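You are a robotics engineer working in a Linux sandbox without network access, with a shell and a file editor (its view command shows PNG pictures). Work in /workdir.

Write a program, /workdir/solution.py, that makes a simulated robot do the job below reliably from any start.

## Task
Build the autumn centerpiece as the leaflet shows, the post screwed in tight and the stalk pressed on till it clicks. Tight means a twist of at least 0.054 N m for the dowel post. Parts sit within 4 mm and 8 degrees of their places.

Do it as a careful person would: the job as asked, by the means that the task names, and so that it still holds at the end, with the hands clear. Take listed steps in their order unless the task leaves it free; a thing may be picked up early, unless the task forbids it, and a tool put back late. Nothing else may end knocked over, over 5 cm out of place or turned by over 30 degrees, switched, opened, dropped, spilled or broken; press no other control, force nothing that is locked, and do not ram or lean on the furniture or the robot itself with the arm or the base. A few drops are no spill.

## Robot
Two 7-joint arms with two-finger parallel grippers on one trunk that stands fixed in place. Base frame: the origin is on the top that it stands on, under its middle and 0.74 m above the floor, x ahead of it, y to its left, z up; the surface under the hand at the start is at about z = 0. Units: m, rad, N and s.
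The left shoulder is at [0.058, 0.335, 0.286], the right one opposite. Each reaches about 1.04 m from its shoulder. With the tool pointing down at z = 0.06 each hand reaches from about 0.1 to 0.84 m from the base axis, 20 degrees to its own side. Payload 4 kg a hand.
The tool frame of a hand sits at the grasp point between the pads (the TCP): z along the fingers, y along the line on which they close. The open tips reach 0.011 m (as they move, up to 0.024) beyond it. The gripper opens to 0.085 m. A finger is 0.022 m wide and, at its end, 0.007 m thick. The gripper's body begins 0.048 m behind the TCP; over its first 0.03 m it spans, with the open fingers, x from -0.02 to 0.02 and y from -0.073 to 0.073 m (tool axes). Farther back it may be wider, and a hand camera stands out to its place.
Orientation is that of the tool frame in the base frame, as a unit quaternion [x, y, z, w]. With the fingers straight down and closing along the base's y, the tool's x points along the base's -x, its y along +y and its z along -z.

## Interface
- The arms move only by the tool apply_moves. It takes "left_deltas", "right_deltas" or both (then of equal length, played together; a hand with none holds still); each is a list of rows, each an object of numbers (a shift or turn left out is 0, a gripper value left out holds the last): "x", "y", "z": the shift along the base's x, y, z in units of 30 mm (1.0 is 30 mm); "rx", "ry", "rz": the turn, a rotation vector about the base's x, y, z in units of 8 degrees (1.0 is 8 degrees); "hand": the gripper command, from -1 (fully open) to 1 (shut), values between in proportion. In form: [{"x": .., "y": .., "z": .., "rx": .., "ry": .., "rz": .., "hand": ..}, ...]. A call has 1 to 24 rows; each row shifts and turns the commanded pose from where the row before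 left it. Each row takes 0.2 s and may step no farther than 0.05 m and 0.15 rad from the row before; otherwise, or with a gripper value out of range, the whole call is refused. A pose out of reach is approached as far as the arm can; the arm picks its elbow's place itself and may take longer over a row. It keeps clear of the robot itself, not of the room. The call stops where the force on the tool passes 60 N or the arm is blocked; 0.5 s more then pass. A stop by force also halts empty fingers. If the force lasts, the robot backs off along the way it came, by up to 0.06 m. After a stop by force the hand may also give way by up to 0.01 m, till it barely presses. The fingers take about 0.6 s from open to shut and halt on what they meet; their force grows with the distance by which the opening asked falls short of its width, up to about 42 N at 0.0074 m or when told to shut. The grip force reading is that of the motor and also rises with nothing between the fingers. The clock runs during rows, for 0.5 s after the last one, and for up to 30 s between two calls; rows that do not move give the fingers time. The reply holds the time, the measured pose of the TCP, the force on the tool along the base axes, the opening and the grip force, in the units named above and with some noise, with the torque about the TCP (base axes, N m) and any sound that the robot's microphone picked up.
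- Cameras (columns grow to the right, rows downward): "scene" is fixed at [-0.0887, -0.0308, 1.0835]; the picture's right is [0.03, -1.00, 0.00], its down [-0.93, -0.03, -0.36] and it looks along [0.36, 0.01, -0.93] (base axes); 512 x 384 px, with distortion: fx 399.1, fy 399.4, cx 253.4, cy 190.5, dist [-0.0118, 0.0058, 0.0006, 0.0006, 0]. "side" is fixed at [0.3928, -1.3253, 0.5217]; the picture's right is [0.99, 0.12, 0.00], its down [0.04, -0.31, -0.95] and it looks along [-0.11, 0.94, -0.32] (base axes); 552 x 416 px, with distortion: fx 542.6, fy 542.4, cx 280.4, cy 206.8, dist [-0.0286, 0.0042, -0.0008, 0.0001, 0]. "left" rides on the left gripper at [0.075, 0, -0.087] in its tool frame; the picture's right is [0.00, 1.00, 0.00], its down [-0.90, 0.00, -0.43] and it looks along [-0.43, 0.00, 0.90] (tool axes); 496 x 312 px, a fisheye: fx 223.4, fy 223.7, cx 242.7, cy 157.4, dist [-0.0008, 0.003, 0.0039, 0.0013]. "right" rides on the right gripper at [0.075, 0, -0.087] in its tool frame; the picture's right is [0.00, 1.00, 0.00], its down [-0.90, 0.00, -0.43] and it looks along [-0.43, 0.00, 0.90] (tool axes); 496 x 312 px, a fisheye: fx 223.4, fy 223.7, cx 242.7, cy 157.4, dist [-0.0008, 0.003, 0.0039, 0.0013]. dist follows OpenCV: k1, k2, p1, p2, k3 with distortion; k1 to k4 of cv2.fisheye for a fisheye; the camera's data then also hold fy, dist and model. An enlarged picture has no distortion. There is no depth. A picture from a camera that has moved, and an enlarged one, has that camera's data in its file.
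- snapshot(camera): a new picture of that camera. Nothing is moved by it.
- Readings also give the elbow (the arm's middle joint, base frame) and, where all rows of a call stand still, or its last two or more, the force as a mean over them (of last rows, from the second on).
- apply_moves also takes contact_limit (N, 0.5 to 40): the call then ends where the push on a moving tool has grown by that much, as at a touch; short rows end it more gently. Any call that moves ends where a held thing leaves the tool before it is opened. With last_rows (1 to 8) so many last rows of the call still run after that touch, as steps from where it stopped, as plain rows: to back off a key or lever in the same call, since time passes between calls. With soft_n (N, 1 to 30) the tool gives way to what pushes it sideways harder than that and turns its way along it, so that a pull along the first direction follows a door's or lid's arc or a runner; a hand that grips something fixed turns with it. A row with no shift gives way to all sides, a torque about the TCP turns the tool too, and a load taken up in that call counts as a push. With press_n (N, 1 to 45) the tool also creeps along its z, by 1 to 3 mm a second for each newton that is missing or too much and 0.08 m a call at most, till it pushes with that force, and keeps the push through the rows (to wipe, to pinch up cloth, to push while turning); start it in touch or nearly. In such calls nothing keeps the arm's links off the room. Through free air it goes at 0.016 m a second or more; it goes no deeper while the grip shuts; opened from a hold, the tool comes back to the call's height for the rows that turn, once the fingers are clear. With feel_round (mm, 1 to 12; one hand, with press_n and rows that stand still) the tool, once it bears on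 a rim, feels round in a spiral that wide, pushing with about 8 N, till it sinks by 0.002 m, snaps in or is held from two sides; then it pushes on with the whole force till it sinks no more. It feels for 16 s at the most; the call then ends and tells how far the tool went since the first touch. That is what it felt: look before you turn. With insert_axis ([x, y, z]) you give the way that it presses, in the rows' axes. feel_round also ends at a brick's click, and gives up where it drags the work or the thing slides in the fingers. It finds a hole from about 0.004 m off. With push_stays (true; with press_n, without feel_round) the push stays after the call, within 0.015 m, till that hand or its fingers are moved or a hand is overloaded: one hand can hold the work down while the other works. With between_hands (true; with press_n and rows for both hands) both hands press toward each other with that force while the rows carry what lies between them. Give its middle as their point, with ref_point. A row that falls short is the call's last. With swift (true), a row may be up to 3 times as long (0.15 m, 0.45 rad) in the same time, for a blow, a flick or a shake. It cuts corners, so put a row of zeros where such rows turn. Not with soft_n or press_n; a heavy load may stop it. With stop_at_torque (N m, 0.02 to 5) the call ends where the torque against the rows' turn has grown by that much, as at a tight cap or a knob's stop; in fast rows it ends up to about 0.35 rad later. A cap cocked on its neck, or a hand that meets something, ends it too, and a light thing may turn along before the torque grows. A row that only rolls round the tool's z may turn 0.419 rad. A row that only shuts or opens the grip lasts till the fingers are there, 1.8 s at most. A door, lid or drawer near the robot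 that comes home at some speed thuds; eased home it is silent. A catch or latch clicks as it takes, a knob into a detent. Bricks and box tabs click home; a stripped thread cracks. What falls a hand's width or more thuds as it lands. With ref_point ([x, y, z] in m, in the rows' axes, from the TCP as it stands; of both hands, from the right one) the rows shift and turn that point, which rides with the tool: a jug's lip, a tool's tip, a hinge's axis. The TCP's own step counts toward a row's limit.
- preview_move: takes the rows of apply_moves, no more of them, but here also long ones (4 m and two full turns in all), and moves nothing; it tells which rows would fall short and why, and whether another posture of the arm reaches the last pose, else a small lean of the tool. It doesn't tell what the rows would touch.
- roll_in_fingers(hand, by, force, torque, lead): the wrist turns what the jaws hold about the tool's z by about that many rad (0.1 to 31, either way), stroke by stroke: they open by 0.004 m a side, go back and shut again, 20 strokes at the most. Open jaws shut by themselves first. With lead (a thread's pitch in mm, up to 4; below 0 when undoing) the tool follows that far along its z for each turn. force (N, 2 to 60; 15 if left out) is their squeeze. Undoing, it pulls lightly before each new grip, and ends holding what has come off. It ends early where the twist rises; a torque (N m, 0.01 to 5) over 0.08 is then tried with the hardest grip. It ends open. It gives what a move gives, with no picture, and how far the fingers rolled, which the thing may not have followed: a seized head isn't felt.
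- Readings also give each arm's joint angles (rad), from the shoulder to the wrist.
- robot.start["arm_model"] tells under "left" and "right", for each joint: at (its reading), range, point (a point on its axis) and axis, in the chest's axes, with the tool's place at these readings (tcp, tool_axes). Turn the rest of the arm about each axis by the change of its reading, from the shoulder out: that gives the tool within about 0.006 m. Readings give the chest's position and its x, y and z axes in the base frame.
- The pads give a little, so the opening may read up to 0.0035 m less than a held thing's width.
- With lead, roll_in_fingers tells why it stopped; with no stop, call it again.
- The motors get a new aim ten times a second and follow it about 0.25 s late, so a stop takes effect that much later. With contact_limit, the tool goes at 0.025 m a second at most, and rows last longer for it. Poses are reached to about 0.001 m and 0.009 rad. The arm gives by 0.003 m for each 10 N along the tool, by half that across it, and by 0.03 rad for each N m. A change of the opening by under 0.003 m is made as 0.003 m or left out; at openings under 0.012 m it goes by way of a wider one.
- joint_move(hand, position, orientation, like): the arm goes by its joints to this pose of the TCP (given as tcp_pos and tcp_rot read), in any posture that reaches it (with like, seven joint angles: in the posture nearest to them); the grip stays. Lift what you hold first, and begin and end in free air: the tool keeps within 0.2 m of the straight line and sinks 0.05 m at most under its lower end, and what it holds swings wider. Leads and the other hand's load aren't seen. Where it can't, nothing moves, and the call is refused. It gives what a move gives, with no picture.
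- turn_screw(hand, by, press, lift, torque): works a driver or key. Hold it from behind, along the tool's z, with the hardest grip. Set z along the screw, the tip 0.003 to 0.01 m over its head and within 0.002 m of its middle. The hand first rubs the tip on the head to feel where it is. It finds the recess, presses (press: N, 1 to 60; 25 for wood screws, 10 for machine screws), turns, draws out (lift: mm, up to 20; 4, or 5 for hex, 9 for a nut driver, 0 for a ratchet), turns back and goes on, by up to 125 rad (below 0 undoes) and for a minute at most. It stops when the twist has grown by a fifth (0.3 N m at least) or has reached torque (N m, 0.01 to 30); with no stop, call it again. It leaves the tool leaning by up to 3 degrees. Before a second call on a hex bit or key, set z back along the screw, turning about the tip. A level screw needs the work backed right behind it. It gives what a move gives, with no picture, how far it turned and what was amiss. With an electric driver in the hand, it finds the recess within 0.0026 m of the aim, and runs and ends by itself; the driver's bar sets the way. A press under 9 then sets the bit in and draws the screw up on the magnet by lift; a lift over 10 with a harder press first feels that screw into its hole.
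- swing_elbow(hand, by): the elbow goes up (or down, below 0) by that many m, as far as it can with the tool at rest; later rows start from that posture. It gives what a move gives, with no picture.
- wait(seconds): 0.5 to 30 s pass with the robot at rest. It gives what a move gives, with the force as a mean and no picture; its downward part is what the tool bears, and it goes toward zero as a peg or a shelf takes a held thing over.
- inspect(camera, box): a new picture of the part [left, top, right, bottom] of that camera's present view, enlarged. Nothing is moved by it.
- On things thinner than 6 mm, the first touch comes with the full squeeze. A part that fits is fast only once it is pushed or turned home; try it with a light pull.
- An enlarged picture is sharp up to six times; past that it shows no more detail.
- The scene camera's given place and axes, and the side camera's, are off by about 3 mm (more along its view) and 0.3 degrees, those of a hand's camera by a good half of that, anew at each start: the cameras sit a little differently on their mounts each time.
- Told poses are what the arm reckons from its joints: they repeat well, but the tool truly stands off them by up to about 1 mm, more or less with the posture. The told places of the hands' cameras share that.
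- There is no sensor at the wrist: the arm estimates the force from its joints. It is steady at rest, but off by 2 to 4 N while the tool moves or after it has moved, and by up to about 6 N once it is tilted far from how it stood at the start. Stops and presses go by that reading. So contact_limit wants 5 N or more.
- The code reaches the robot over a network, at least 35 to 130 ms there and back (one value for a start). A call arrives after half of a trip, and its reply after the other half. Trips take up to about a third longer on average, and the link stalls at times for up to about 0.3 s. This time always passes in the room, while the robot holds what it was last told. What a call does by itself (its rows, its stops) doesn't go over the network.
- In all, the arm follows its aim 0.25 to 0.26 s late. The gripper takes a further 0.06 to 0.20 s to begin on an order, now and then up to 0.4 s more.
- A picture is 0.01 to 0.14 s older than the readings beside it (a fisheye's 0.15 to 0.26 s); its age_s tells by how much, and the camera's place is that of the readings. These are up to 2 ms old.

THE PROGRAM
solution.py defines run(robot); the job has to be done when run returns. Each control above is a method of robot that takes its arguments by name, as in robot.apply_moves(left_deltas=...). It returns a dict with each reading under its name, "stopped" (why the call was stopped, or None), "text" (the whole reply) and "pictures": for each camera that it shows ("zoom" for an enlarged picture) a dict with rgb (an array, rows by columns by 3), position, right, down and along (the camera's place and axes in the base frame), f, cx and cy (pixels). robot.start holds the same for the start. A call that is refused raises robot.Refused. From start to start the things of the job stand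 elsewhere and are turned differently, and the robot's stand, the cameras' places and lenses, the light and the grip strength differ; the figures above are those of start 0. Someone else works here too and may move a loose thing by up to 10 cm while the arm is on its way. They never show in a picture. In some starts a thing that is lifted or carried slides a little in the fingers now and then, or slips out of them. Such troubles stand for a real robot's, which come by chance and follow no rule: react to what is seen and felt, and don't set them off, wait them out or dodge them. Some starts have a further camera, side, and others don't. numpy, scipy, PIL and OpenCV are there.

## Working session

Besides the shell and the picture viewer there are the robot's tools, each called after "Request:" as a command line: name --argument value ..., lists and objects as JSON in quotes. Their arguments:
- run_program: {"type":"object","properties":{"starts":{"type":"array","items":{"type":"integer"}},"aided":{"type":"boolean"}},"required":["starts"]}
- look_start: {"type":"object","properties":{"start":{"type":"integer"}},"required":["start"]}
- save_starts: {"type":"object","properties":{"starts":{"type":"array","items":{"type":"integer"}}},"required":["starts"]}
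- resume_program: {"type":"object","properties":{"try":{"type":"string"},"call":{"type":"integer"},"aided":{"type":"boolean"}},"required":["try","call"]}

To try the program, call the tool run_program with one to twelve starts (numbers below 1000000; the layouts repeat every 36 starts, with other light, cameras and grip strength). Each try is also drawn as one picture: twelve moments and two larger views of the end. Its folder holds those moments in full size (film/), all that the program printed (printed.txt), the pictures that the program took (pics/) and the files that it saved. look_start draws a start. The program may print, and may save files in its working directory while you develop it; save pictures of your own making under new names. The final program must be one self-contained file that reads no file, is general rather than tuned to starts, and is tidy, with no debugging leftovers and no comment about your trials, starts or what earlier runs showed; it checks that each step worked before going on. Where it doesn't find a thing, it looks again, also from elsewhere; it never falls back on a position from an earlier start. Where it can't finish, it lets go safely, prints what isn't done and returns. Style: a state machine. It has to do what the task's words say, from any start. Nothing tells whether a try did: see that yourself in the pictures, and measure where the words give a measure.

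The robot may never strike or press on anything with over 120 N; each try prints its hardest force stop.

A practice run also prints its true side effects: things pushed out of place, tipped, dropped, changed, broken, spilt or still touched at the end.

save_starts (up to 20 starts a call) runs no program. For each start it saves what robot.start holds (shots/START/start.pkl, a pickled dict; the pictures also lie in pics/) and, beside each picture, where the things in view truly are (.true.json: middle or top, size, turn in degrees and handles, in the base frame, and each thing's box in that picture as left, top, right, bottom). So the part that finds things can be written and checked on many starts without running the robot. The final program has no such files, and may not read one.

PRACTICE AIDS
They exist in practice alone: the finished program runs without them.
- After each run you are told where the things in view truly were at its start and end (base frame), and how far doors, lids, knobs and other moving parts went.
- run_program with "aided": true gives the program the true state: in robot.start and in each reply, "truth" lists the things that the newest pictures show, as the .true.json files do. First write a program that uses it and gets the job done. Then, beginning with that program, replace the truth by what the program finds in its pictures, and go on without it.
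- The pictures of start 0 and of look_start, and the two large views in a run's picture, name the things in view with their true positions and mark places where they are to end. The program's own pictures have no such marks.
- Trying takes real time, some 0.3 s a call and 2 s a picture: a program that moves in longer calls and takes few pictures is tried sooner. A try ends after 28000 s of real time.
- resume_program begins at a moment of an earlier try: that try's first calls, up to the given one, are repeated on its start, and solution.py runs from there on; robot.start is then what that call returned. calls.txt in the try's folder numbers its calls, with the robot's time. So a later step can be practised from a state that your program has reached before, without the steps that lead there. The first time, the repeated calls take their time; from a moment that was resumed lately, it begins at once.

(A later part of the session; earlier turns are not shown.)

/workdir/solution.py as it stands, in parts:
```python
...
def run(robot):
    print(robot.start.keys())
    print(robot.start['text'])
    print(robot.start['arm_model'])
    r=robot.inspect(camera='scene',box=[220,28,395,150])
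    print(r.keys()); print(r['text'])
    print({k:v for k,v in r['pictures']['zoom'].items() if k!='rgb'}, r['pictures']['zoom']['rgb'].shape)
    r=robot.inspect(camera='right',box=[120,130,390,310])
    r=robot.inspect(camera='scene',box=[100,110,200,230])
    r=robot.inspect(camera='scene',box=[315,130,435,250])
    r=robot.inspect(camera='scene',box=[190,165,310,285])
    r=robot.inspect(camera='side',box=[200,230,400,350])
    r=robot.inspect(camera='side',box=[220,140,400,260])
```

```bash
cd /workdir; cat > tt.py <<'E'
import json,glob,sys,pickle
for s in range(24):
    th={}
    for f in sorted(glob.glob(f'shots/{s}/pics/*.true.json')):
        for t in json.load(open(f))['things']:
            th[(t['name'],tuple(t['centre']))]=t
    print('== start',s,[f.split('_')[-1] for f in glob.glob(f'shots/{s}/pics/*.png')])
    for k in sorted(th):
        t=th[k]
        print(f"  {t['name'][:22]:22s} {t['centre']} yaw {t['yaw']} tilt {t['tilt']}", t['size'] if s<2 or 'plank' in t['name'] else '')
E
python3 tt.py | head -230
```

```text
== start 0 ['scene.png', 'left.png', 'right.png', 'side.png']
  candle holder          [0.252, 0.28, 0.025] yaw -90.0 tilt 0 [0.034, 0.034, 0.032]
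  candle holder          [0.33, -0.48, 0.017] yaw -176.0 tilt 90 [0.034, 0.034, 0.032]
  centerpiece plank      [0.257, -0.006, 0.016] yaw 28.0 tilt 0 [0.32, 0.13, 0.031]
  cream wooden pumpkin   [0.505, 0.321, 0.017] yaw -126.0 tilt 27 [0.038, 0.036, 0.028]
  dinner candle          [0.445, -0.38, 0.063] yaw -90.0 tilt 0 [0.021, 0.021, 0.108]
  dinner candle          [0.445, 0.352, 0.063] yaw -90.0 tilt 0 [0.021, 0.021, 0.108]
  dowel post             [0.445, 0.28, 0.078] yaw -90.0 tilt 0 [0.01, 0.01, 0.138]
  large wooden leaf      [0.345, 0.241, 0.021] yaw -90.0 tilt 0 [0.092, 0.048, 0.005]
  lilac wooden pumpkin   [0.107, -0.205, 0.018] yaw -77.0 tilt 0 [0.048, 0.046, 0.035]
  orange wooden pumpkin  [0.107, 0.228, 0.021] yaw 102.0 tilt 0 [0.058, 0.055, 0.042]
  pegged pine cone       [0.39, 0.341, 0.044] yaw 11.0 tilt 0 [0.043, 0.043, 0.069]
  pegged pine cone       [0.472, -0.302, 0.044] yaw 93.0 tilt 0 [0.043, 0.043, 0.069]
  pink silk dahlia       [0.098, -0.474, 0.031] yaw 90.0 tilt 0 [0.041, 0.041, 0.062]
  red silk dahlia        [0.255, 0.352, 0.04] yaw -90.0 tilt 0 [0.041, 0.041, 0.062]
  small wooden leaf      [0.347, -0.271, 0.021] yaw -90.0 tilt 0 [0.078, 0.04, 0.005]
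  yellow silk dahlia     [0.237, -0.344, 0.04] yaw 77.0 tilt 0 [0.041, 0.041, 0.062]
== start 1 ['scene.png', 'left.png', 'right.png', 'side.png']
  candle holder          [0.165, 0.065, 0.016] yaw -168.0 tilt 0 [0.034, 0.034, 0.032]
  candle holder          [0.362, -0.529, 0.025] yaw 125.0 tilt 0 [0.034, 0.034, 0.032]
  centerpiece plank      [0.35, -0.132, 0.016] yaw 67.0 tilt 0 [0.32, 0.13, 0.031]
  cream wooden pumpkin   [0.421, 0.076, 0.023] yaw 103.0 tilt 0 [0.038, 0.036, 0.028]
  dinner candle          [0.445, -0.48, 0.063] yaw -90.0 tilt 0 [0.021, 0.021, 0.108]
  dinner candle          [0.445, 0.252, 0.063] yaw -90.0 tilt 0 [0.021, 0.021, 0.108]
  dowel post             [0.445, 0.18, 0.078] yaw -90.0 tilt 0 [0.01, 0.01, 0.138]
  large wooden leaf      [0.345, 0.141, 0.021] yaw -90.0 tilt 0 [0.092, 0.048, 0.005]
  lilac wooden pumpkin   [0.249, -0.384, 0.027] yaw -126.0 tilt 0 [0.048, 0.046, 0.035]
  orange wooden pumpkin  [0.079, 0.075, 0.021] yaw 15.0 tilt 0 [0.058, 0.055, 0.042]
  pegged pine cone       [0.347, 0.252, 0.044] yaw -90.0 tilt 0 [0.043, 0.043, 0.069]
  pegged pine cone       [0.425, -0.347, 0.044] yaw 110.0 tilt 0 [0.043, 0.043, 0.069]
  pink silk dahlia       [0.249, -0.524, 0.04] yaw -66.0 tilt 0 [0.041, 0.041, 0.062]
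  red silk dahlia        [0.255, 0.252, 0.04] yaw -90.0 tilt 0 [0.041, 0.041, 0.062]
  small wooden leaf      [0.347, -0.371, 0.021] yaw -90.0 tilt 0 [0.078, 0.04, 0.005]
  yellow silk dahlia     [0.106, -0.47, 0.031] yaw 157.0 tilt 0 [0.041, 0.041, 0.062]
== start 2 ['scene.png', 'left.png', 'right.png', 'side.png']
  candle holder          [0.252, 0.33, 0.025] yaw -90.0 tilt 0 
  candle holder          [0.518, -0.37, 0.017] yaw 91.0 tilt 90 
  centerpiece plank      [0.282, 0.016, 0.016] yaw -98.0 tilt 0 [0.32, 0.13, 0.031]
  cream wooden pumpkin   [0.392, 0.38, 0.023] yaw -17.0 tilt 0 
  dinner candle          [0.445, -0.33, 0.063] yaw -90.0 tilt 0 
  dinner candle          [0.445, 0.402, 0.063] yaw -90.0 tilt 0 
  dowel post             [0.445, 0.33, 0.078] yaw -90.0 tilt 0 
  large wooden leaf      [0.345, 0.291, 0.021] yaw -90.0 tilt 0 
  lilac wooden pumpkin   [0.093, -0.167, 0.018] yaw -104.0 tilt 0 
  orange wooden pumpkin  [0.243, 0.243, 0.03] yaw 86.0 tilt 0 
  pegged pine cone       [0.318, 0.408, 0.044] yaw -19.0 tilt 0 
  pegged pine cone       [0.412, -0.264, 0.044] yaw -155.0 tilt 0 
  pink silk dahlia       [0.178, -0.281, 0.031] yaw -82.0 tilt 0 
  red silk dahlia        [0.141, 0.207, 0.031] yaw 148.0 tilt 0 
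  small wooden leaf      [0.347, -0.221, 0.021] yaw -90.0 tilt 0 
  yellow silk dahlia     [0.146, -0.387, 0.031] yaw 158.0 tilt 0 
== start 3 ['scene.png', 'left.png', 'right.png', 'side.png']
  candle holder          [0.086, 0.132, 0.016] yaw -153.0 tilt 0 
  candle holder          [0.396, -0.465, 0.025] yaw -16.0 tilt 0 
  centerpiece plank      [0.305, -0.094, 0.016] yaw 4.0 tilt 0 [0.32, 0.13, 0.031]
  cream wooden pumpkin   [0.377, 0.076, 0.014] yaw -75.0 tilt 0 
  dinner candle          [0.445, -0.43, 0.063] yaw -90.0 tilt 0 
  dinner candle          [0.445, 0.302, 0.063] yaw -90.0 tilt 0 
  dowel post             [0.445, 0.23, 0.078] yaw -90.0 tilt 0 
  large wooden leaf      [0.345, 0.191, 0.021] yaw -90.0 tilt 0 
  lilac wooden pumpkin   [0.227, -0.298, 0.027] yaw 27.0 tilt 0 
  orange wooden pumpkin  [0.258, 0.16, 0.03] yaw -90.0 tilt 0 
  pegged pine cone       [0.381, 0.305, 0.044] yaw -27.0 tilt 0 
  pegged pine cone       [0.435, -0.299, 0.044] yaw -12.0 tilt 0 
  pink silk dahlia       [0.241, -0.486, 0.04] yaw 100.0 tilt 0 
  red silk dahlia        [0.255, 0.302, 0.04] yaw -90.0 tilt 0 
  small wooden leaf      [0.347, -0.321, 0.021] yaw -90.0 tilt 0 
  yellow silk dahlia     [0.113, -0.424, 0.031] yaw -71.0 tilt 0 
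== start 4 ['scene.png', 'left.png', 'right.png', 'side.png']
  candle holder          [0.031, 0.168, 0.016] yaw -89.0 tilt 0 
  candle holder          [0.241, -0.272, 0.025] yaw 96.0 tilt 0 
  centerpiece plank      [0.226, -0.03, 0.016] yaw -94.0 tilt 0 [0.32, 0.13, 0.031]
  cream wooden pumpkin   [0.434, 0.228, 0.023] yaw 116.0 tilt 0 
  dinner candle          [0.395, -0.38, 0.063] yaw -90.0 tilt 0 
  dinner candle          [0.395, 0.352, 0.063] yaw -90.0 tilt 0 
  dowel post             [0.395, 0.28, 0.078] yaw -90.0 tilt 0 
  large wooden leaf      [0.295, 0.241, 0.021] yaw -90.0 tilt 0 
  lilac wooden pumpkin   [0.053, -0.218, 0.018] yaw -72.0 tilt 0 
  orange wooden pumpkin  [0.126, 0.196, 0.021] yaw -119.0 tilt 0 
  pegged pine cone       [0.282, 0.384, 0.044] yaw -91.0 tilt 0 
  pegged pine cone       [0.404, -0.317, 0.044] yaw 62.0 tilt 0 
  pink silk dahlia       [0.199, -0.432, 0.04] yaw 4.0 tilt 0 
  red silk dahlia        [0.209, 0.329, 0.04] yaw -42.0 tilt 0 
  small wooden leaf      [0.297, -0.271, 0.021] yaw -90.0 tilt 0 
  yellow silk dahlia     [0.062, -0.478, 0.031] yaw -49.0 tilt 0 
== start 5 ['scene.png', 'left.png', 'right.png', 'side.png']
  candle holder          [0.247, 0.108, 0.02] yaw 174.0 tilt 34 
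  candle holder          [0.521, -0.401, 0.017] yaw -88.0 tilt 90 
  centerpiece plank      [0.275, -0.075, 0.016] yaw -90.0 tilt 0 [0.32, 0.13, 0.031]
  cream wooden pumpkin   [0.431, 0.183, 0.023] yaw 85.0 tilt 0 
  dinner candle          [0.445, -0.43, 0.063] yaw -90.0 tilt 0 
  dinner candle          [0.445, 0.302, 0.063] yaw -90.0 tilt 0 
  dowel post             [0.445, 0.23, 0.078] yaw -90.0 tilt 0 
  large wooden leaf      [0.345, 0.191, 0.021] yaw -90.0 tilt 0 
  lilac wooden pumpkin   [0.149, -0.262, 0.018] yaw 141.0 tilt 0 
  orange wooden pumpkin  [0.119, 0.135, 0.021] yaw 85.0 tilt 0 
  pegged pine cone       [0.26, -0.279, 0.044] yaw -19.0 tilt 0 
  pegged pine cone       [0.347, 0.302, 0.044] yaw -90.0 tilt 0 
  pink silk dahlia       [0.134, -0.465, 0.031] yaw -16.0 tilt 0 
  red silk dahlia        [0.255, 0.302, 0.04] yaw -90.0 tilt 0 
  small wooden leaf      [0.347, -0.321, 0.021] yaw -90.0 tilt 0 
  yellow silk dahlia     [0.18, -0.37, 0.031] yaw -112.0 tilt 0 
== start 6 ['scene.png', 'left.png', 'right.png', 'side.png']
  candle holder          [0.108, 0.172, 0.016] yaw -8.0 tilt 0 
  candle holder          [0.384, -0.371, 0.025] yaw -100.0 tilt 0 
  centerpiece plank      [0.309, -0.019, 0.016] yaw 44.0 tilt 0 [0.32, 0.13, 0.031]
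  cream wooden pumpkin   [0.41, 0.22, 0.023] yaw 15.0 tilt 0 
  dinner candle          [0.445, -0.38, 0.063] yaw -90.0 tilt 0 
  dinner candle          [0.445, 0.352, 0.063] yaw -90.0 tilt 0 
  dowel post             [0.445, 0.28, 0.078] yaw -90.0 tilt 0 
  large wooden leaf      [0.345, 0.241, 0.021] yaw -90.0 tilt 0 
  lilac wooden pumpkin   [0.139, -0.261, 0.018] yaw 161.0 tilt 0 
  orange wooden pumpkin  [0.258, 0.21, 0.03] yaw -90.0 tilt 0 
  pegged pine cone       [0.473, -0.287, 0.044] yaw -130.0 tilt 0 
  pegged pine cone       [0.518, 0.376, 0.035] yaw -1.0 tilt 0 
  pink silk dahlia       [0.061, -0.459, 0.031] yaw 136.0 tilt 0 
  red silk dahlia        [0.255, 0.352, 0.04] yaw -90.0 tilt 0 
  small wooden leaf      [0.347, -0.271, 0.021] yaw -90.0 tilt 0 
  yellow silk dahlia     [0.211, -0.351, 0.04] yaw 18.0 tilt 0 
== start 7 ['scene.png', 'left.png', 'right.png', 'side.png']
  candle holder          [0.171, 0.371, 0.016] yaw -170.0 tilt 0 
  candle holder          [0.377, -0.28, 0.025] yaw -17.0 tilt 0 
  centerpiece plank      [0.295, 0.125, 0.016] yaw -154.0 tilt 0 [0.32, 0.13, 0.031]
  cream wooden pumpkin   [0.45, 0.306, 0.017] yaw 27.0 tilt 28 
  dinner candle          [0.445, -0.23, 0.063] yaw -90.0 tilt 0 
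  dinner candle          [0.445, 0.502, 0.063] yaw -90.0 tilt 0 
  dowel post             [0.445, 0.43, 0.078] yaw -90.0 tilt 0 
  large wooden leaf      [0.345, 0.391, 0.021] yaw -90.0 tilt 0 
  lilac wooden pumpkin   [0.105, -0.093, 0.018] yaw -44.0 tilt 0 
  orange wooden pumpkin  [0.258, 0.36, 0.03] yaw -90.0 tilt 0 
  pegged pine cone       [0.347, 0.502, 0.044] yaw -90.0 tilt 0 
  pegged pine cone       [0.424, -0.101, 0.044] yaw -25.0 tilt 0 
  pink silk dahlia       [0.211, -0.322, 0.031] yaw 100.0 tilt 0 
  red silk dahlia        [0.26, 0.452, 0.04] yaw -21.0 tilt 0 
  small wooden leaf      [0.347, -0.121, 0.021] yaw -90.0 tilt 0 
  yellow silk dahlia     [0.112, -0.239, 0.031] yaw 16.0 tilt 0 
== start 8 ['scene.png', 'left.png', 'right.png', 'side.png']
  candle holder          [0.202, 0.23, 0.025] yaw -90.0 tilt 0 
  candle holder          [0.295, -0.458, 0.025] yaw -90.0 tilt 0 
  centerpiece plank      [0.3, -0.07, 0.016] yaw -77.0 tilt 0 [0.32, 0.13, 0.031]
  cream wooden pumpkin   [0.42, 0.174, 0.023] yaw -156.0 tilt 0 
  dinner candle          [0.395, -0.43, 0.063] yaw -90.0 tilt 0 
  dinner candle          [0.395, 0.302, 0.063] yaw -90.0 tilt 0 
  dowel post             [0.395, 0.23, 0.078] yaw -90.0 tilt 0 
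  large wooden leaf      [0.295, 0.191, 0.021] yaw -90.0 tilt 0 
  lilac wooden pumpkin   [0.166, -0.304, 0.027] yaw -94.0 tilt 0 
  orange wooden pumpkin  [0.208, 0.16, 0.03] yaw -90.0 tilt 0 
  pegged pine cone       [0.326, 0.285, 0.044] yaw -10.0 tilt 0 
  pegged pine cone       [0.443, -0.495, 0.035] yaw 124.0 tilt 0 
  pink silk dahlia       [0.202, -0.455, 0.04] yaw -90.0 tilt 0 
  red silk dahlia        [0.042, 0.132, 0.031] yaw -113.0 tilt 0 
  small wooden leaf      [0.297, -0.321, 0.021] yaw -90.0 tilt 0 
  yellow silk dahlia     [0.137, -0.44, 0.031] yaw 124.0 tilt 0 
== start 9 ['scene.png', 'left.png', 'right.png', 'side.png']
  candle holder          [0.252, 0.13, 0.025] yaw -90.0 tilt 0 
  candle holder          [0.36, -0.533, 0.025] yaw 100.0 tilt 0 
  centerpiece plank      [0.319, -0.185, 0.016] yaw 95.0 tilt 0 [0.32, 0.13, 0.031]
  cream wooden pumpkin   [0.415, 0.06, 0.023] yaw -91.0 tilt 0 
  dinner candle          [0.445, -0.53, 0.063] yaw -90.0 tilt 0 
  dinner candle          [0.445, 0.202, 0.063] yaw -90.0 tilt 0 
  dowel post             [0.445, 0.13, 0.078] yaw -90.0 tilt 0 
  large wooden leaf      [0.345, 0.091, 0.021] yaw -90.0 tilt 0 
  lilac wooden pumpkin   [0.136, -0.417, 0.018] yaw 138.0 tilt 0 
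  orange wooden pumpkin  [0.2, 0.025, 0.026] yaw -106.0 tilt 30 
  pegged pine cone       [0.342, 0.231, 0.044] yaw -64.0 tilt 0 
  pegged pine cone       [0.461, -0.469, 0.044] yaw -22.0 tilt 0 
  pink silk dahlia       [0.158, -0.544, 0.031] yaw -116.0 tilt 0 
  red silk dahlia        [0.255, 0.202, 0.04] yaw -90.0 tilt 0 
  small wooden leaf      [0.347, -0.421, 0.021] yaw -90.0 tilt 0 
  yellow silk dahlia     [0.063, -0.541, 0.031] yaw 156.0 tilt 0 
== start 10 ['scene.png', 'left.png', 'right.png', 'side.png']
  candle holder          [0.115, 0.2, 0.016] yaw 133.0 tilt 0 
  candle holder          [0.287, -0.334, 0.025] yaw -140.0 tilt 0 
  centerpiece plank      [0.243, -0.075, 0.016] yaw 128.0 tilt 0 [0.32, 0.13, 0.031]
  cream wooden pumpkin   [0.466, 0.169, 0.023] yaw -171.0 tilt 0 
  dinner candle          [0.445, -0.43, 0.063] yaw -90.0 tilt 0 
  dinner candle          [0.445, 0.302, 0.063] yaw -90.0 tilt 0 
  dowel post             [0.445, 0.23, 0.078] yaw -90.0 tilt 0 
  large wooden leaf      [0.345, 0.191, 0.021] yaw -90.0 tilt 0 
  lilac wooden pumpkin   [0.214, -0.296, 0.027] yaw 112.0 tilt 0 
  orange wooden pumpkin  [0.226, 0.148, 0.03] yaw -145.0 tilt 0 
  pegged pine cone       [0.347, 0.302, 0.044] yaw -90.0 tilt 0 
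  pegged pine cone       [0.479, -0.498, 0.035] yaw 42.0 tilt 0 
  pink silk dahlia       [0.125, -0.4, 0.031] yaw 172.0 tilt 0 
  red silk dahlia        [0.255, 0.302, 0.04] yaw -90.0 tilt 0 
  small wooden leaf      [0.347, -0.321, 0.021] yaw -90.0 tilt 0 
  yellow silk dahlia     [0.153, -0.528, 0.031] yaw 91.0 tilt 0 
== start 11 ['scene.png', 'left.png', 'right.png', 'side.png']
  candle holder          [0.251, 0.431, 0.025] yaw -70.0 tilt 0 
  candle holder          [0.438, -0.423, 0.017] yaw 0.0 tilt 90 
  centerpiece plank      [0.268, -0.001, 0.016] yaw -36.0 tilt 0 [0.32, 0.13, 0.031]
  cream wooden pumpkin   [0.419, 0.282, 0.023] yaw -134.0 tilt 0 
  dinner candle          [0.445, -0.33, 0.063] yaw -90.0 tilt 0 
  dinner candle          [0.445, 0.402, 0.063] yaw -90.0 tilt 0 
  dowel post             [0.445, 0.33, 0.078] yaw -90.0 tilt 0 
  large wooden leaf      [0.345, 0.291, 0.021] yaw -90.0 tilt 0 
  lilac wooden pumpkin   [0.055, -0.207, 0.018] yaw 149.0 tilt 0 
  orange wooden pumpkin  [0.25, 0.324, 0.03] yaw -98.0 tilt 0 
  pegged pine cone       [0.317, 0.421, 0.044] yaw -104.0 tilt 0 
  pegged pine cone       [0.499, -0.356, 0.035] yaw -96.0 tilt 0 
  pink silk dahlia       [0.212, -0.353, 0.04] yaw 174.0 tilt 0 
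  red silk dahlia        [0.146, 0.253, 0.031] yaw 141.0 tilt 0 
  small wooden leaf      [0.347, -0.221, 0.021] yaw -90.0 tilt 0 
  yellow silk dahlia     [0.252, -0.28, 0.04] yaw -90.0 tilt 0 
== start 12 ['scene.png', 'left.png', 'right.png', 'side.png']
  candle holder          [0.201, 0.145, 0.025] yaw 145.0 tilt 0 
  candle holder          [0.277, -0.513, 0.025] yaw -176.0 tilt 0 
  centerpiece plank      [0.25, -0.111, 0.016] yaw 160.0 tilt 0 [0.32, 0.13, 0.031]
  cream wooden pumpkin   [0.371, 0.079, 0.023] yaw -14.0 tilt 0 
  dinner candle          [0.395, -0.48, 0.063] yaw -90.0 tilt 0 
  dinner candle          [0.395, 0.252, 0.063] yaw -90.0 tilt 0 
  dowel post             [0.395, 0.18, 0.078] yaw -90.0 tilt 0 
  large wooden leaf      [0.295, 0.141, 0.021] yaw -90.0 tilt 0 
  lilac wooden pumpkin   [0.165, -0.326, 0.027] yaw 57.0 tilt 0 
  orange wooden pumpkin  [0.075, 0.073, 0.021] yaw 175.0 tilt 0 
  pegged pine cone       [0.34, 0.278, 0.044] yaw -143.0 tilt 0 
  pegged pine cone       [0.603, -0.408, 0.021] yaw 85.0 tilt 108 
  pink silk dahlia       [0.162, -0.506, 0.04] yaw -21.0 tilt 0 
  red silk dahlia        [0.096, 0.158, 0.031] yaw 55.0 tilt 0 
  small wooden leaf      [0.297, -0.371, 0.021] yaw -90.0 tilt 0 
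  yellow silk dahlia     [0.069, -0.427, 0.031] yaw 72.0 tilt 0 
== start 13 ['scene.png', 'left.png', 'right.png', 'side.png']
  candle holder          [0.252, 0.33, 0.025] yaw -90.0 tilt 0 
  candle holder          [0.379, -0.365, 0.025] yaw 12.0 tilt 0 
  centerpiece plank      [0.301, 0.018, 0.016] yaw 132.0 tilt 0 [0.32, 0.13, 0.031]
  cream wooden pumpkin   [0.433, 0.225, 0.023] yaw 164.0 tilt 0 
  dinner candle          [0.441, -0.323, 0.063] yaw -89.0 tilt 0 
  dinner candle          [0.445, 0.402, 0.063] yaw -90.0 tilt 0 
  dowel post             [0.445, 0.33, 0.078] yaw -90.0 tilt 0 
  large wooden leaf      [0.345, 0.291, 0.021] yaw -90.0 tilt 0 Traceback (most recent call last):
  File "/workdir/tt.py", line 10, in <module>
    print(f"  {t['name'][:22]:22s} {t['centre']} yaw {t['yaw']} tilt {t['tilt']}", t['size'] if s<2 or 'plank' in t['name'] else '')
    ~~~~~^^^^^^^^^^^^^^^^^^^^^^^^^^^^^^^^^^^^^^^^^^^^^^^^^^^^^^^^^^^^^^^^^^^^^^^^^^^^^^^^^^^^^^^^^^^^^^^^^^^^^^^^^^^^^^^^^^^^^^^^^^^
BrokenPipeError: [Errno 32] Broken pipe
```

```bash
cd /workdir; python3 tt.py > tt.txt; grep == tt.txt | grep -vc side; sed -n '221,$p' tt.txt | grep -v -e 'dinner candle.*yaw -90.0 tilt 0' | cut -c1-75; python3 - <<'E'
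import pickle, numpy as np, cv2
ims=[]
for s in range(24):
    d=pickle.load(open(f'shots/{s}/start.pkl','rb'))
    im=d['pictures']['scene']['rgb'][...,::-1].copy()
    p=d['pictures']['scene']
    print(s, im.shape, np.round(p['position'],3), np.round(p['along'],2), p['f'], list(d['pictures']), d['left_tcp_pos'], d['right_tcp_pos'], d['chest position'], d['pictures']['left']['rgb'].shape, d['pictures']['left']['f'])
    im=cv2.resize(im,(512,384)); cv2.putText(im,str(s),(5,20),0,0.7,(0,255,255),2)
    ims.append(im)
for k in range(2):
    cv2.imwrite(f'm{k}.png',np.vstack([np.hstack(ims[k*12+i*3:k*12+i*3+3]) for i in range(4)]))
E
```

```text
0
  yellow silk dahlia     [0.069, -0.427, 0.031] yaw 72.0 tilt 0 
== start 13 ['scene.png', 'left.png', 'right.png', 'side.png']
  candle holder          [0.252, 0.33, 0.025] yaw -90.0 tilt 0 
  candle holder          [0.379, -0.365, 0.025] yaw 12.0 tilt 0 
  centerpiece plank      [0.301, 0.018, 0.016] yaw 132.0 tilt 0 [0.32, 0.13
  cream wooden pumpkin   [0.433, 0.225, 0.023] yaw 164.0 tilt 0 
  dinner candle          [0.441, -0.323, 0.063] yaw -89.0 tilt 0 
  dowel post             [0.445, 0.33, 0.078] yaw -90.0 tilt 0 
  large wooden leaf      [0.345, 0.291, 0.021] yaw -90.0 tilt 0 
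  lilac wooden pumpkin   [0.192, -0.198, 0.022] yaw -65.0 tilt 31 
  orange wooden pumpkin  [0.258, 0.26, 0.03] yaw -90.0 tilt 0 
  pegged pine cone       [0.347, 0.402, 0.044] yaw -90.0 tilt 0 
  pegged pine cone       [0.435, -0.228, 0.044] yaw -89.0 tilt 0 
  pink silk dahlia       [0.173, -0.448, 0.031] yaw 152.0 tilt 0 
  red silk dahlia        [0.152, 0.224, 0.031] yaw 158.0 tilt 0 
  small wooden leaf      [0.342, -0.215, 0.021] yaw -89.0 tilt 0 
  yellow silk dahlia     [0.243, -0.314, 0.04] yaw -91.0 tilt 0 
== start 14 ['scene.png', 'left.png', 'right.png', 'side.png']
  candle holder          [0.075, 0.222, 0.016] yaw 73.0 tilt 0 
  candle holder          [0.288, -0.289, 0.025] yaw -65.0 tilt 0 
  centerpiece plank      [0.305, 0.091, 0.016] yaw 173.0 tilt 0 [0.32, 0.13
  cream wooden pumpkin   [0.541, 0.358, 0.014] yaw 89.0 tilt 180 
  dowel post             [0.445, 0.33, 0.078] yaw -90.0 tilt 0 
  large wooden leaf      [0.345, 0.291, 0.021] yaw -90.0 tilt 0 
  lilac wooden pumpkin   [0.128, -0.173, 0.018] yaw 171.0 tilt 0 
  orange wooden pumpkin  [0.251, 0.294, 0.03] yaw 131.0 tilt 0 
  pegged pine cone       [0.378, 0.427, 0.044] yaw 117.0 tilt 0 
  pegged pine cone       [0.44, -0.235, 0.044] yaw -90.0 tilt 0 
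  pink silk dahlia       [0.238, -0.378, 0.04] yaw 174.0 tilt 0 
  red silk dahlia        [0.255, 0.402, 0.04] yaw -90.0 tilt 0 
  small wooden leaf      [0.347, -0.221, 0.021] yaw -90.0 tilt 0 
  yellow silk dahlia     [0.155, -0.356, 0.031] yaw -136.0 tilt 0 
== start 15 ['scene.png', 'left.png', 'right.png', 'side.png']
  candle holder          [0.142, 0.156, 0.016] yaw -90.0 tilt 0 
  candle holder          [0.29, -0.374, 0.025] yaw 100.0 tilt 0 
  centerpiece plank      [0.263, -0.076, 0.016] yaw -94.0 tilt 0 [0.32, 0.1
  cream wooden pumpkin   [0.432, 0.126, 0.023] yaw -86.0 tilt 0 
  dowel post             [0.445, 0.23, 0.078] yaw -90.0 tilt 0 
  large wooden leaf      [0.345, 0.191, 0.021] yaw -90.0 tilt 0 
  lilac wooden pumpkin   [0.142, -0.28, 0.018] yaw -90.0 tilt 0 
  orange wooden pumpkin  [0.234, 0.199, 0.03] yaw 161.0 tilt 0 
  pegged pine cone       [0.391, 0.316, 0.044] yaw 17.0 tilt 0 
  pegged pine cone       [0.411, -0.353, 0.044] yaw -28.0 tilt 0 
  pink silk dahlia       [0.22, -0.458, 0.04] yaw -118.0 tilt 0 
  red silk dahlia        [0.255, 0.302, 0.04] yaw -90.0 tilt 0 
  small wooden leaf      [0.347, -0.321, 0.021] yaw -90.0 tilt 0 
  yellow silk dahlia     [0.169, -0.392, 0.031] yaw 176.0 tilt 0 
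== start 16 ['scene.png', 'left.png', 'right.png', 'side.png']
  candle holder          [0.113, 0.206, 0.016] yaw 142.0 tilt 0 
  candle holder          [0.474, -0.23, 0.025] yaw -137.0 tilt 0 
  centerpiece plank      [0.272, 0.039, 0.016] yaw -90.0 tilt 0 [0.32, 0.13
  cream wooden pumpkin   [0.486, 0.268, 0.023] yaw 6.0 tilt 0 
  dowel post             [0.445, 0.33, 0.078] yaw -90.0 tilt 0 
  large wooden leaf      [0.345, 0.291, 0.021] yaw -90.0 tilt 0 
  lilac wooden pumpkin   [0.133, -0.204, 0.018] yaw -94.0 tilt 0 
  orange wooden pumpkin  [0.258, 0.26, 0.03] yaw -90.0 tilt 0 
  pegged pine cone       [0.27, -0.222, 0.044] yaw -23.0 tilt 0 
  pegged pine cone       [0.427, 0.259, 0.044] yaw -95.0 tilt 0 
  pink silk dahlia       [0.16, -0.328, 0.031] yaw 173.0 tilt 0 
  red silk dahlia        [0.255, 0.402, 0.04] yaw -90.0 tilt 0 
  small wooden leaf      [0.347, -0.221, 0.021] yaw -90.0 tilt 0 
  yellow silk dahlia     [0.246, -0.375, 0.04] yaw -47.0 tilt 0 
== start 17 ['scene.png', 'left.png', 'right.png', 'side.png']
  candle holder          [0.252, 0.23, 0.025] yaw -90.0 tilt 0 
  candle holder          [0.368, -0.525, 0.017] yaw -178.0 tilt 90 
  centerpiece plank      [0.242, -0.048, 0.016] yaw 21.0 tilt 0 [0.32, 0.13
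  cream wooden pumpkin   [0.44, 0.16, 0.023] yaw -90.0 tilt 0 
  dowel post             [0.445, 0.23, 0.078] yaw -90.0 tilt 0 
  large wooden leaf      [0.345, 0.191, 0.021] yaw -90.0 tilt 0 
  lilac wooden pumpkin   [0.152, -0.242, 0.018] yaw -120.0 tilt 180 
  orange wooden pumpkin  [0.135, 0.125, 0.021] yaw 49.0 tilt 0 
  pegged pine cone       [0.366, 0.334, 0.044] yaw 12.0 tilt 0 
  pegged pine cone       [0.499, -0.343, 0.035] yaw 75.0 tilt 0 
  pink silk dahlia       [0.242, -0.435, 0.04] yaw -31.0 tilt 0 
  red silk dahlia        [0.123, 0.223, 0.031] yaw 6.0 tilt 0 
  small wooden leaf      [0.347, -0.321, 0.021] yaw -90.0 tilt 0 
  yellow silk dahlia     [0.05, -0.422, 0.031] yaw 41.0 tilt 0 
== start 18 ['scene.png', 'left.png', 'right.png', 'side.png']
  candle holder          [0.252, 0.13, 0.025] yaw -90.0 tilt 0 
  candle holder          [0.308, -0.544, 0.025] yaw 60.0 tilt 0 
  centerpiece plank      [0.308, -0.213, 0.016] yaw 145.0 tilt 0 [0.32, 0.1
  cream wooden pumpkin   [0.455, 0.075, 0.023] yaw 53.0 tilt 0 
  dowel post             [0.445, 0.13, 0.078] yaw -90.0 tilt 0 
  large wooden leaf      [0.345, 0.091, 0.021] yaw -90.0 tilt 0 
  lilac wooden pumpkin   [0.102, -0.44, 0.018] yaw -89.0 tilt 0 
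  orange wooden pumpkin  [0.258, 0.06, 0.03] yaw -90.0 tilt 0 
  pegged pine cone       [0.307, 0.211, 0.044] yaw -98.0 tilt 0 
  pegged pine cone       [0.442, -0.581, 0.044] yaw -69.0 tilt 0 
  pink silk dahlia       [0.131, -0.63, 0.031] yaw 31.0 tilt 0 
  red silk dahlia        [0.116, 0.032, 0.031] yaw 25.0 tilt 0 
  small wooden leaf      [0.347, -0.421, 0.021] yaw -90.0 tilt 0 
  yellow silk dahlia     [0.035, -0.489, 0.031] yaw 31.0 tilt 0 
== start 19 ['scene.png', 'left.png', 'right.png', 'side.png']
  candle holder          [0.219, 0.125, 0.025] yaw -85.0 tilt 0 
  candle holder          [0.522, -0.317, 0.017] yaw 91.0 tilt 90 
  centerpiece plank      [0.292, -0.073, 0.016] yaw 152.0 tilt 0 [0.32, 0.1
  cream wooden pumpkin   [0.444, 0.146, 0.023] yaw -168.0 tilt 0 
  dowel post             [0.445, 0.23, 0.078] yaw -90.0 tilt 0 
  large wooden leaf      [0.345, 0.191, 0.021] yaw -90.0 tilt 0 
  lilac wooden pumpkin   [0.213, -0.314, 0.027] yaw 96.0 tilt 0 
  orange wooden pumpkin  [0.053, 0.176, 0.021] yaw 71.0 tilt 0 
  pegged pine cone       [0.296, 0.334, 0.044] yaw -179.0 tilt 0 
  pegged pine cone       [0.418, -0.265, 0.035] yaw 160.0 tilt 0 
  pink silk dahlia       [0.219, -0.424, 0.04] yaw 109.0 tilt 0 
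  red silk dahlia        [0.252, 0.21, 0.04] yaw 100.0 tilt 0 
  small wooden leaf      [0.347, -0.321, 0.021] yaw -90.0 tilt 0 
  yellow silk dahlia     [0.157, -0.504, 0.031] yaw 57.0 tilt 0 
== start 20 ['scene.png', 'left.png', 'right.png', 'side.png']
  candle holder          [0.252, 0.13, 0.025] yaw -90.0 tilt 0 
  candle holder          [0.352, -0.534, 0.025] yaw 117.0 tilt 0 
  centerpiece plank      [0.272, -0.187, 0.016] yaw -88.0 tilt 0 [0.32, 0.1
  cream wooden pumpkin   [0.409, 0.072, 0.023] yaw -2.0 tilt 0 
  dowel post             [0.445, 0.13, 0.078] yaw -90.0 tilt 0 
  large wooden leaf      [0.345, 0.091, 0.021] yaw -90.0 tilt 0 
  lilac wooden pumpkin   [0.077, -0.428, 0.018] yaw -101.0 tilt 0 
  orange wooden pumpkin  [0.13, 0.017, 0.021] yaw 155.0 tilt 0 
  pegged pine cone       [0.265, 0.032, 0.044] yaw -109.0 tilt 0 
  pegged pine cone       [0.499, -0.513, 0.035] yaw 173.0 tilt 0 
  pink silk dahlia       [0.229, -0.569, 0.04] yaw 44.0 tilt 0 
  red silk dahlia        [0.155, 0.107, 0.031] yaw -97.0 tilt 0 
  small wooden leaf      [0.347, -0.421, 0.021] yaw -90.0 tilt 0 
  yellow silk dahlia     [0.082, -0.542, 0.031] yaw 37.0 tilt 0 
== start 21 ['scene.png', 'left.png', 'right.png', 'side.png']
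  candle holder          [0.106, 0.011, 0.016] yaw -130.0 tilt 0 
  candle holder          [0.283, -0.422, 0.025] yaw -64.0 tilt 0 
  centerpiece plank      [0.292, -0.157, 0.016] yaw 16.0 tilt 0 [0.32, 0.13
  cream wooden pumpkin   [0.402, 0.076, 0.023] yaw -95.0 tilt 0 
  dowel post             [0.445, 0.13, 0.078] yaw -90.0 tilt 0 
  large wooden leaf      [0.345, 0.091, 0.021] yaw -90.0 tilt 0 
  lilac wooden pumpkin   [0.212, -0.4, 0.027] yaw -60.0 tilt 0 
  orange wooden pumpkin  [0.254, 0.103, 0.03] yaw -120.0 tilt 0 
  pegged pine cone       [0.393, 0.213, 0.044] yaw 64.0 tilt 0 
  pegged pine cone       [0.486, -0.454, 0.044] yaw 50.0 tilt 0 
  pink silk dahlia       [0.081, -0.51, 0.031] yaw -132.0 tilt 0 
  red silk dahlia        [0.255, 0.202, 0.04] yaw -90.0 tilt 0 
  small wooden leaf      [0.347, -0.421, 0.021] yaw -90.0 tilt 0 
  yellow silk dahlia     [0.252, -0.48, 0.04] yaw -90.0 tilt 0 
== start 22 ['scene.png', 'left.png', 'right.png', 'side.png']
  candle holder          [0.101, 0.063, 0.016] yaw 166.0 tilt 0 
  candle holder          [0.378, -0.585, 0.025] yaw -36.0 tilt 0 
  centerpiece plank      [0.319, -0.168, 0.016] yaw -122.0 tilt 0 [0.32, 0.
  cream wooden pumpkin   [0.544, 0.133, 0.014] yaw -96.0 tilt 180 
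  dowel post             [0.445, 0.13, 0.078] yaw -90.0 tilt 0 
  large wooden leaf      [0.345, 0.091, 0.021] yaw -90.0 tilt 0 
  lilac wooden pumpkin   [0.112, -0.46, 0.018] yaw -17.0 tilt 0 
  orange wooden pumpkin  [0.258, 0.06, 0.03] yaw -90.0 tilt 0 
  pegged pine cone       [0.428, -0.476, 0.044] yaw -74.0 tilt 0 
  pegged pine cone       [0.55, 0.064, 0.035] yaw 123.0 tilt 0 
  pink silk dahlia       [0.252, -0.555, 0.04] yaw -90.0 tilt 0 
  red silk dahlia        [0.255, 0.202, 0.04] yaw -90.0 tilt 0 
  small wooden leaf      [0.347, -0.421, 0.021] yaw -90.0 tilt 0 
  yellow silk dahlia     [0.15, -0.578, 0.031] yaw -149.0 tilt 0 
== start 23 ['scene.png', 'left.png', 'right.png', 'side.png']
  candle holder          [0.202, 0.23, 0.025] yaw -90.0 tilt 0 
  candle holder          [0.413, -0.476, 0.025] yaw -7.0 tilt 0 
  centerpiece plank      [0.198, -0.086, 0.016] yaw -86.0 tilt 0 [0.32, 0.1
  cream wooden pumpkin   [0.409, 0.175, 0.023] yaw 7.0 tilt 0 
  dowel post             [0.395, 0.23, 0.078] yaw -90.0 tilt 0 
  large wooden leaf      [0.295, 0.191, 0.021] yaw -90.0 tilt 0 
  lilac wooden pumpkin   [0.2, -0.308, 0.027] yaw -90.0 tilt 0 
  orange wooden pumpkin  [0.184, 0.141, 0.03] yaw 32.0 tilt 0 
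  pegged pine cone       [0.333, 0.298, 0.044] yaw 131.0 tilt 0 
  pegged pine cone       [0.448, -0.343, 0.035] yaw -155.0 tilt 0 
  pink silk dahlia       [0.15, -0.47, 0.031] yaw 156.0 tilt 0 
  red silk dahlia        [0.205, 0.302, 0.04] yaw -90.0 tilt 0 
  small wooden leaf      [0.297, -0.321, 0.021] yaw -90.0 tilt 0 
  yellow silk dahlia     [0.162, -0.378, 0.04] yaw 41.0 tilt 0 
0 (384, 512, 3) [-0.089 -0.031  1.084] [ 0.36  0.01 -0.93] 399.1 ['scene', 'right', 'left', 'side'] [0.4982, 0.217, 0.2747] [0.4302, -0.1628, 0.326] [0.0001, -0.0, 0.2856] (312, 496, 3) 223.4
1 (384, 512, 3) [-0.037 -0.23   1.069] [ 0.32  0.13 -0.94] 370.8 ['scene', 'right', 'left', 'side'] [0.5417, 0.0436, 0.3158] [0.4166, -0.3498, 0.3181] [-0.0, -0.0, 0.2858] (312, 496, 3) 223.4
2 (384, 512, 3) [-0.028 -0.011  1.127] [ 0.23  0.   -0.97] 440.3 ['scene', 'right', 'left', 'side'] [0.4732, 0.2669, 0.2841] [0.4408, -0.1312, 0.3401] [-0.0, 0.0, 0.2858] (312, 496, 3) 223.4
3 (384, 512, 3) [ 0.04  -0.226  1.07 ] [ 0.23  0.17 -0.96] 376.3 ['scene', 'right', 'left', 'side'] [0.4413, 0.1293, 0.3139] [0.4564, -0.2953, 0.3123] [0.0, -0.0001, 0.2857] (312, 496, 3) 223.4
4 (384, 512, 3) [-0.25  -0.003  1.413] [ 0.35 -0.04 -0.94] 508.5 ['scene', 'right', 'left', 'side'] [0.4585, 0.2927, 0.2712] [0.43, -0.1627, 0.3106] [0.0, 0.0003, 0.2857] (312, 496, 3) 223.4
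5 (384, 512, 3) [-0.181 -0.286  1.402] [ 0.3   0.16 -0.94] 508.5 ['scene', 'right', 'left', 'side'] [0.4423, 0.124, 0.2618] [0.4717, -0.2702, 0.3183] [0.0, -0.0001, 0.2859] (312, 496, 3) 223.4
6 (384, 512, 3) [-0.099 -0.124  1.097] [ 0.3   0.13 -0.94] 401.9 ['scene', 'right', 'left', 'side'] [0.4271, 0.1706, 0.3532] [0.4287, -0.1662, 0.3265] [0.0001, -0.0001, 0.2859] (312, 496, 3) 223.4
7 (384, 512, 3) [0.33  0.051 1.158] [-0.05  0.08 -1.  ] 313.2 ['scene', 'right', 'left', 'side'] [0.5344, 0.5391, 0.258] [0.3764, -0.0107, 0.3396] [0.0002, -0.0001, 0.2859] (312, 496, 3) 223.4
8 (384, 512, 3) [-0.007  0.167  1.111] [ 0.18 -0.2  -0.96] 351.7 ['scene', 'right', 'left', 'side'] [0.4558, 0.0638, 0.2714] [0.424, -0.3397, 0.2588] [0.0001, -0.0001, 0.2858] (312, 496, 3) 223.4
9 (384, 512, 3) [0.056 0.013 1.118] [ 0.18 -0.15 -0.97] 320.1 ['scene', 'right', 'left', 'side'] [0.5407, 0.0567, 0.3431] [0.4401, -0.4628, 0.3517] [0.0001, 0.0001, 0.2858] (312, 496, 3) 223.4
10 (384, 512, 3) [-0.107 -0.115  1.069] [ 0.37  0.06 -0.93] 446.5 ['scene', 'right', 'left', 'side'] [0.4399, 0.1355, 0.2988] [0.421, -0.1852, 0.3138] [-0.0002, -0.0001, 0.2857] (312, 496, 3) 223.4
11 (384, 512, 3) [-0.104  0.006  0.8  ] [ 0.37  0.04 -0.93] 211.4 ['scene', 'right', 'left', 'side'] [0.4412, 0.3166, 0.2615] [0.3665, -0.0828, 0.3352] [-0.0, -0.0, 0.2858] (312, 496, 3) 223.4
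12 (384, 512, 3) [-0.219  0.135  1.376] [ 0.28 -0.19 -0.94] 470.9 ['scene', 'right', 'left', 'side'] [0.3762, 0.0108, 0.2615] [0.3929, -0.3754, 0.3241] [-0.0001, -0.0001, 0.2857] (312, 496, 3) 223.4
13 (384, 512, 3) [-0.036  0.056  1.119] [ 0.22 -0.04 -0.98] 421.5 ['scene', 'right', 'left', 'side'] [0.4732, 0.2661, 0.2521] [0.4367, -0.1439, 0.3173] [0.0, 0.0001, 0.2859] (312, 496, 3) 223.4
14 (384, 512, 3) [0.562 0.066 1.444] [-0.18 -0.04 -0.98] 508.5 ['scene', 'right', 'left', 'side'] [0.4641, 0.4216, 0.2599] [0.4586, -0.0373, 0.2544] [0.0001, -0.0, 0.2859] (312, 496, 3) 223.4
15 (384, 512, 3) [-0.034  0.004  1.093] [ 0.28 -0.04 -0.96] 463.8 ['scene', 'right', 'left', 'side'] [0.4483, 0.1041, 0.2525] [0.5034, -0.2057, 0.2604] [-0.0, -0.0, 0.2859] (312, 496, 3) 223.4
16 (384, 512, 3) [ 0.002 -0.124  1.101] [ 0.22  0.18 -0.96] 419.5 ['scene', 'right', 'left', 'side'] [0.5738, 0.411, 0.2502] [0.4517, -0.0871, 0.2728] [-0.0001, 0.0, 0.2858] (312, 496, 3) 223.4
17 (384, 512, 3) [0.047 0.024 1.125] [ 0.23 -0.01 -0.97] 308.1 ['scene', 'right', 'left', 'side'] [0.444, 0.1189, 0.2855] [0.4724, -0.2691, 0.2691] [-0.0001, 0.0002, 0.2858] (312, 496, 3) 223.4
18 (384, 512, 3) [-0.2   -0.324  1.444] [ 0.31  0.08 -0.95] 508.5 ['scene', 'right', 'left', 'side'] [0.376, -0.005, 0.2745] [0.4254, -0.4523, 0.3084] [-0.0, 0.0, 0.2858] (312, 496, 3) 223.4
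19 (384, 512, 3) [ 0.004 -0.047  1.086] [ 0.26 -0.03 -0.97] 470.4 ['scene', 'right', 'left', 'side'] [0.3674, 0.0822, 0.3585] [0.4682, -0.276, 0.3151] [0.0, 0.0, 0.2858] (312, 496, 3) 223.4
20 (384, 512, 3) [-0.085 -0.386  1.437] [ 0.21  0.16 -0.96] 508.5 ['scene', 'right', 'left', 'side'] [0.3765, 0.0158, 0.2526] [0.4599, -0.4857, 0.2783] [-0.0001, 0.0001, 0.2857] (312, 496, 3) 223.4
21 (384, 512, 3) [-0.173  0.073  1.355] [ 0.3  -0.16 -0.94] 508.5 ['scene', 'right', 'left', 'side'] [0.5434, 0.0015, 0.3561] [0.4024, -0.3658, 0.2801] [-0.0002, 0.0002, 0.2859] (312, 496, 3) 223.4
22 (384, 512, 3) [-0.015 -0.334  1.074] [ 0.22  0.19 -0.96] 376.4 ['scene', 'right', 'left', 'side'] [0.4592, -0.03, 0.3591] [0.4072, -0.3593, 0.303] [-0.0001, -0.0001, 0.2857] (312, 496, 3) 223.4
23 (384, 512, 3) [-0.1   -0.018  0.805] [ 0.43 -0.13 -0.89] 264.7 ['scene', 'right', 'left', 'side'] [0.4299, 0.163, 0.3082] [0.412, -0.2042, 0.3362] [0.0, -0.0, 0.2859] (312, 496, 3) 223.4
```

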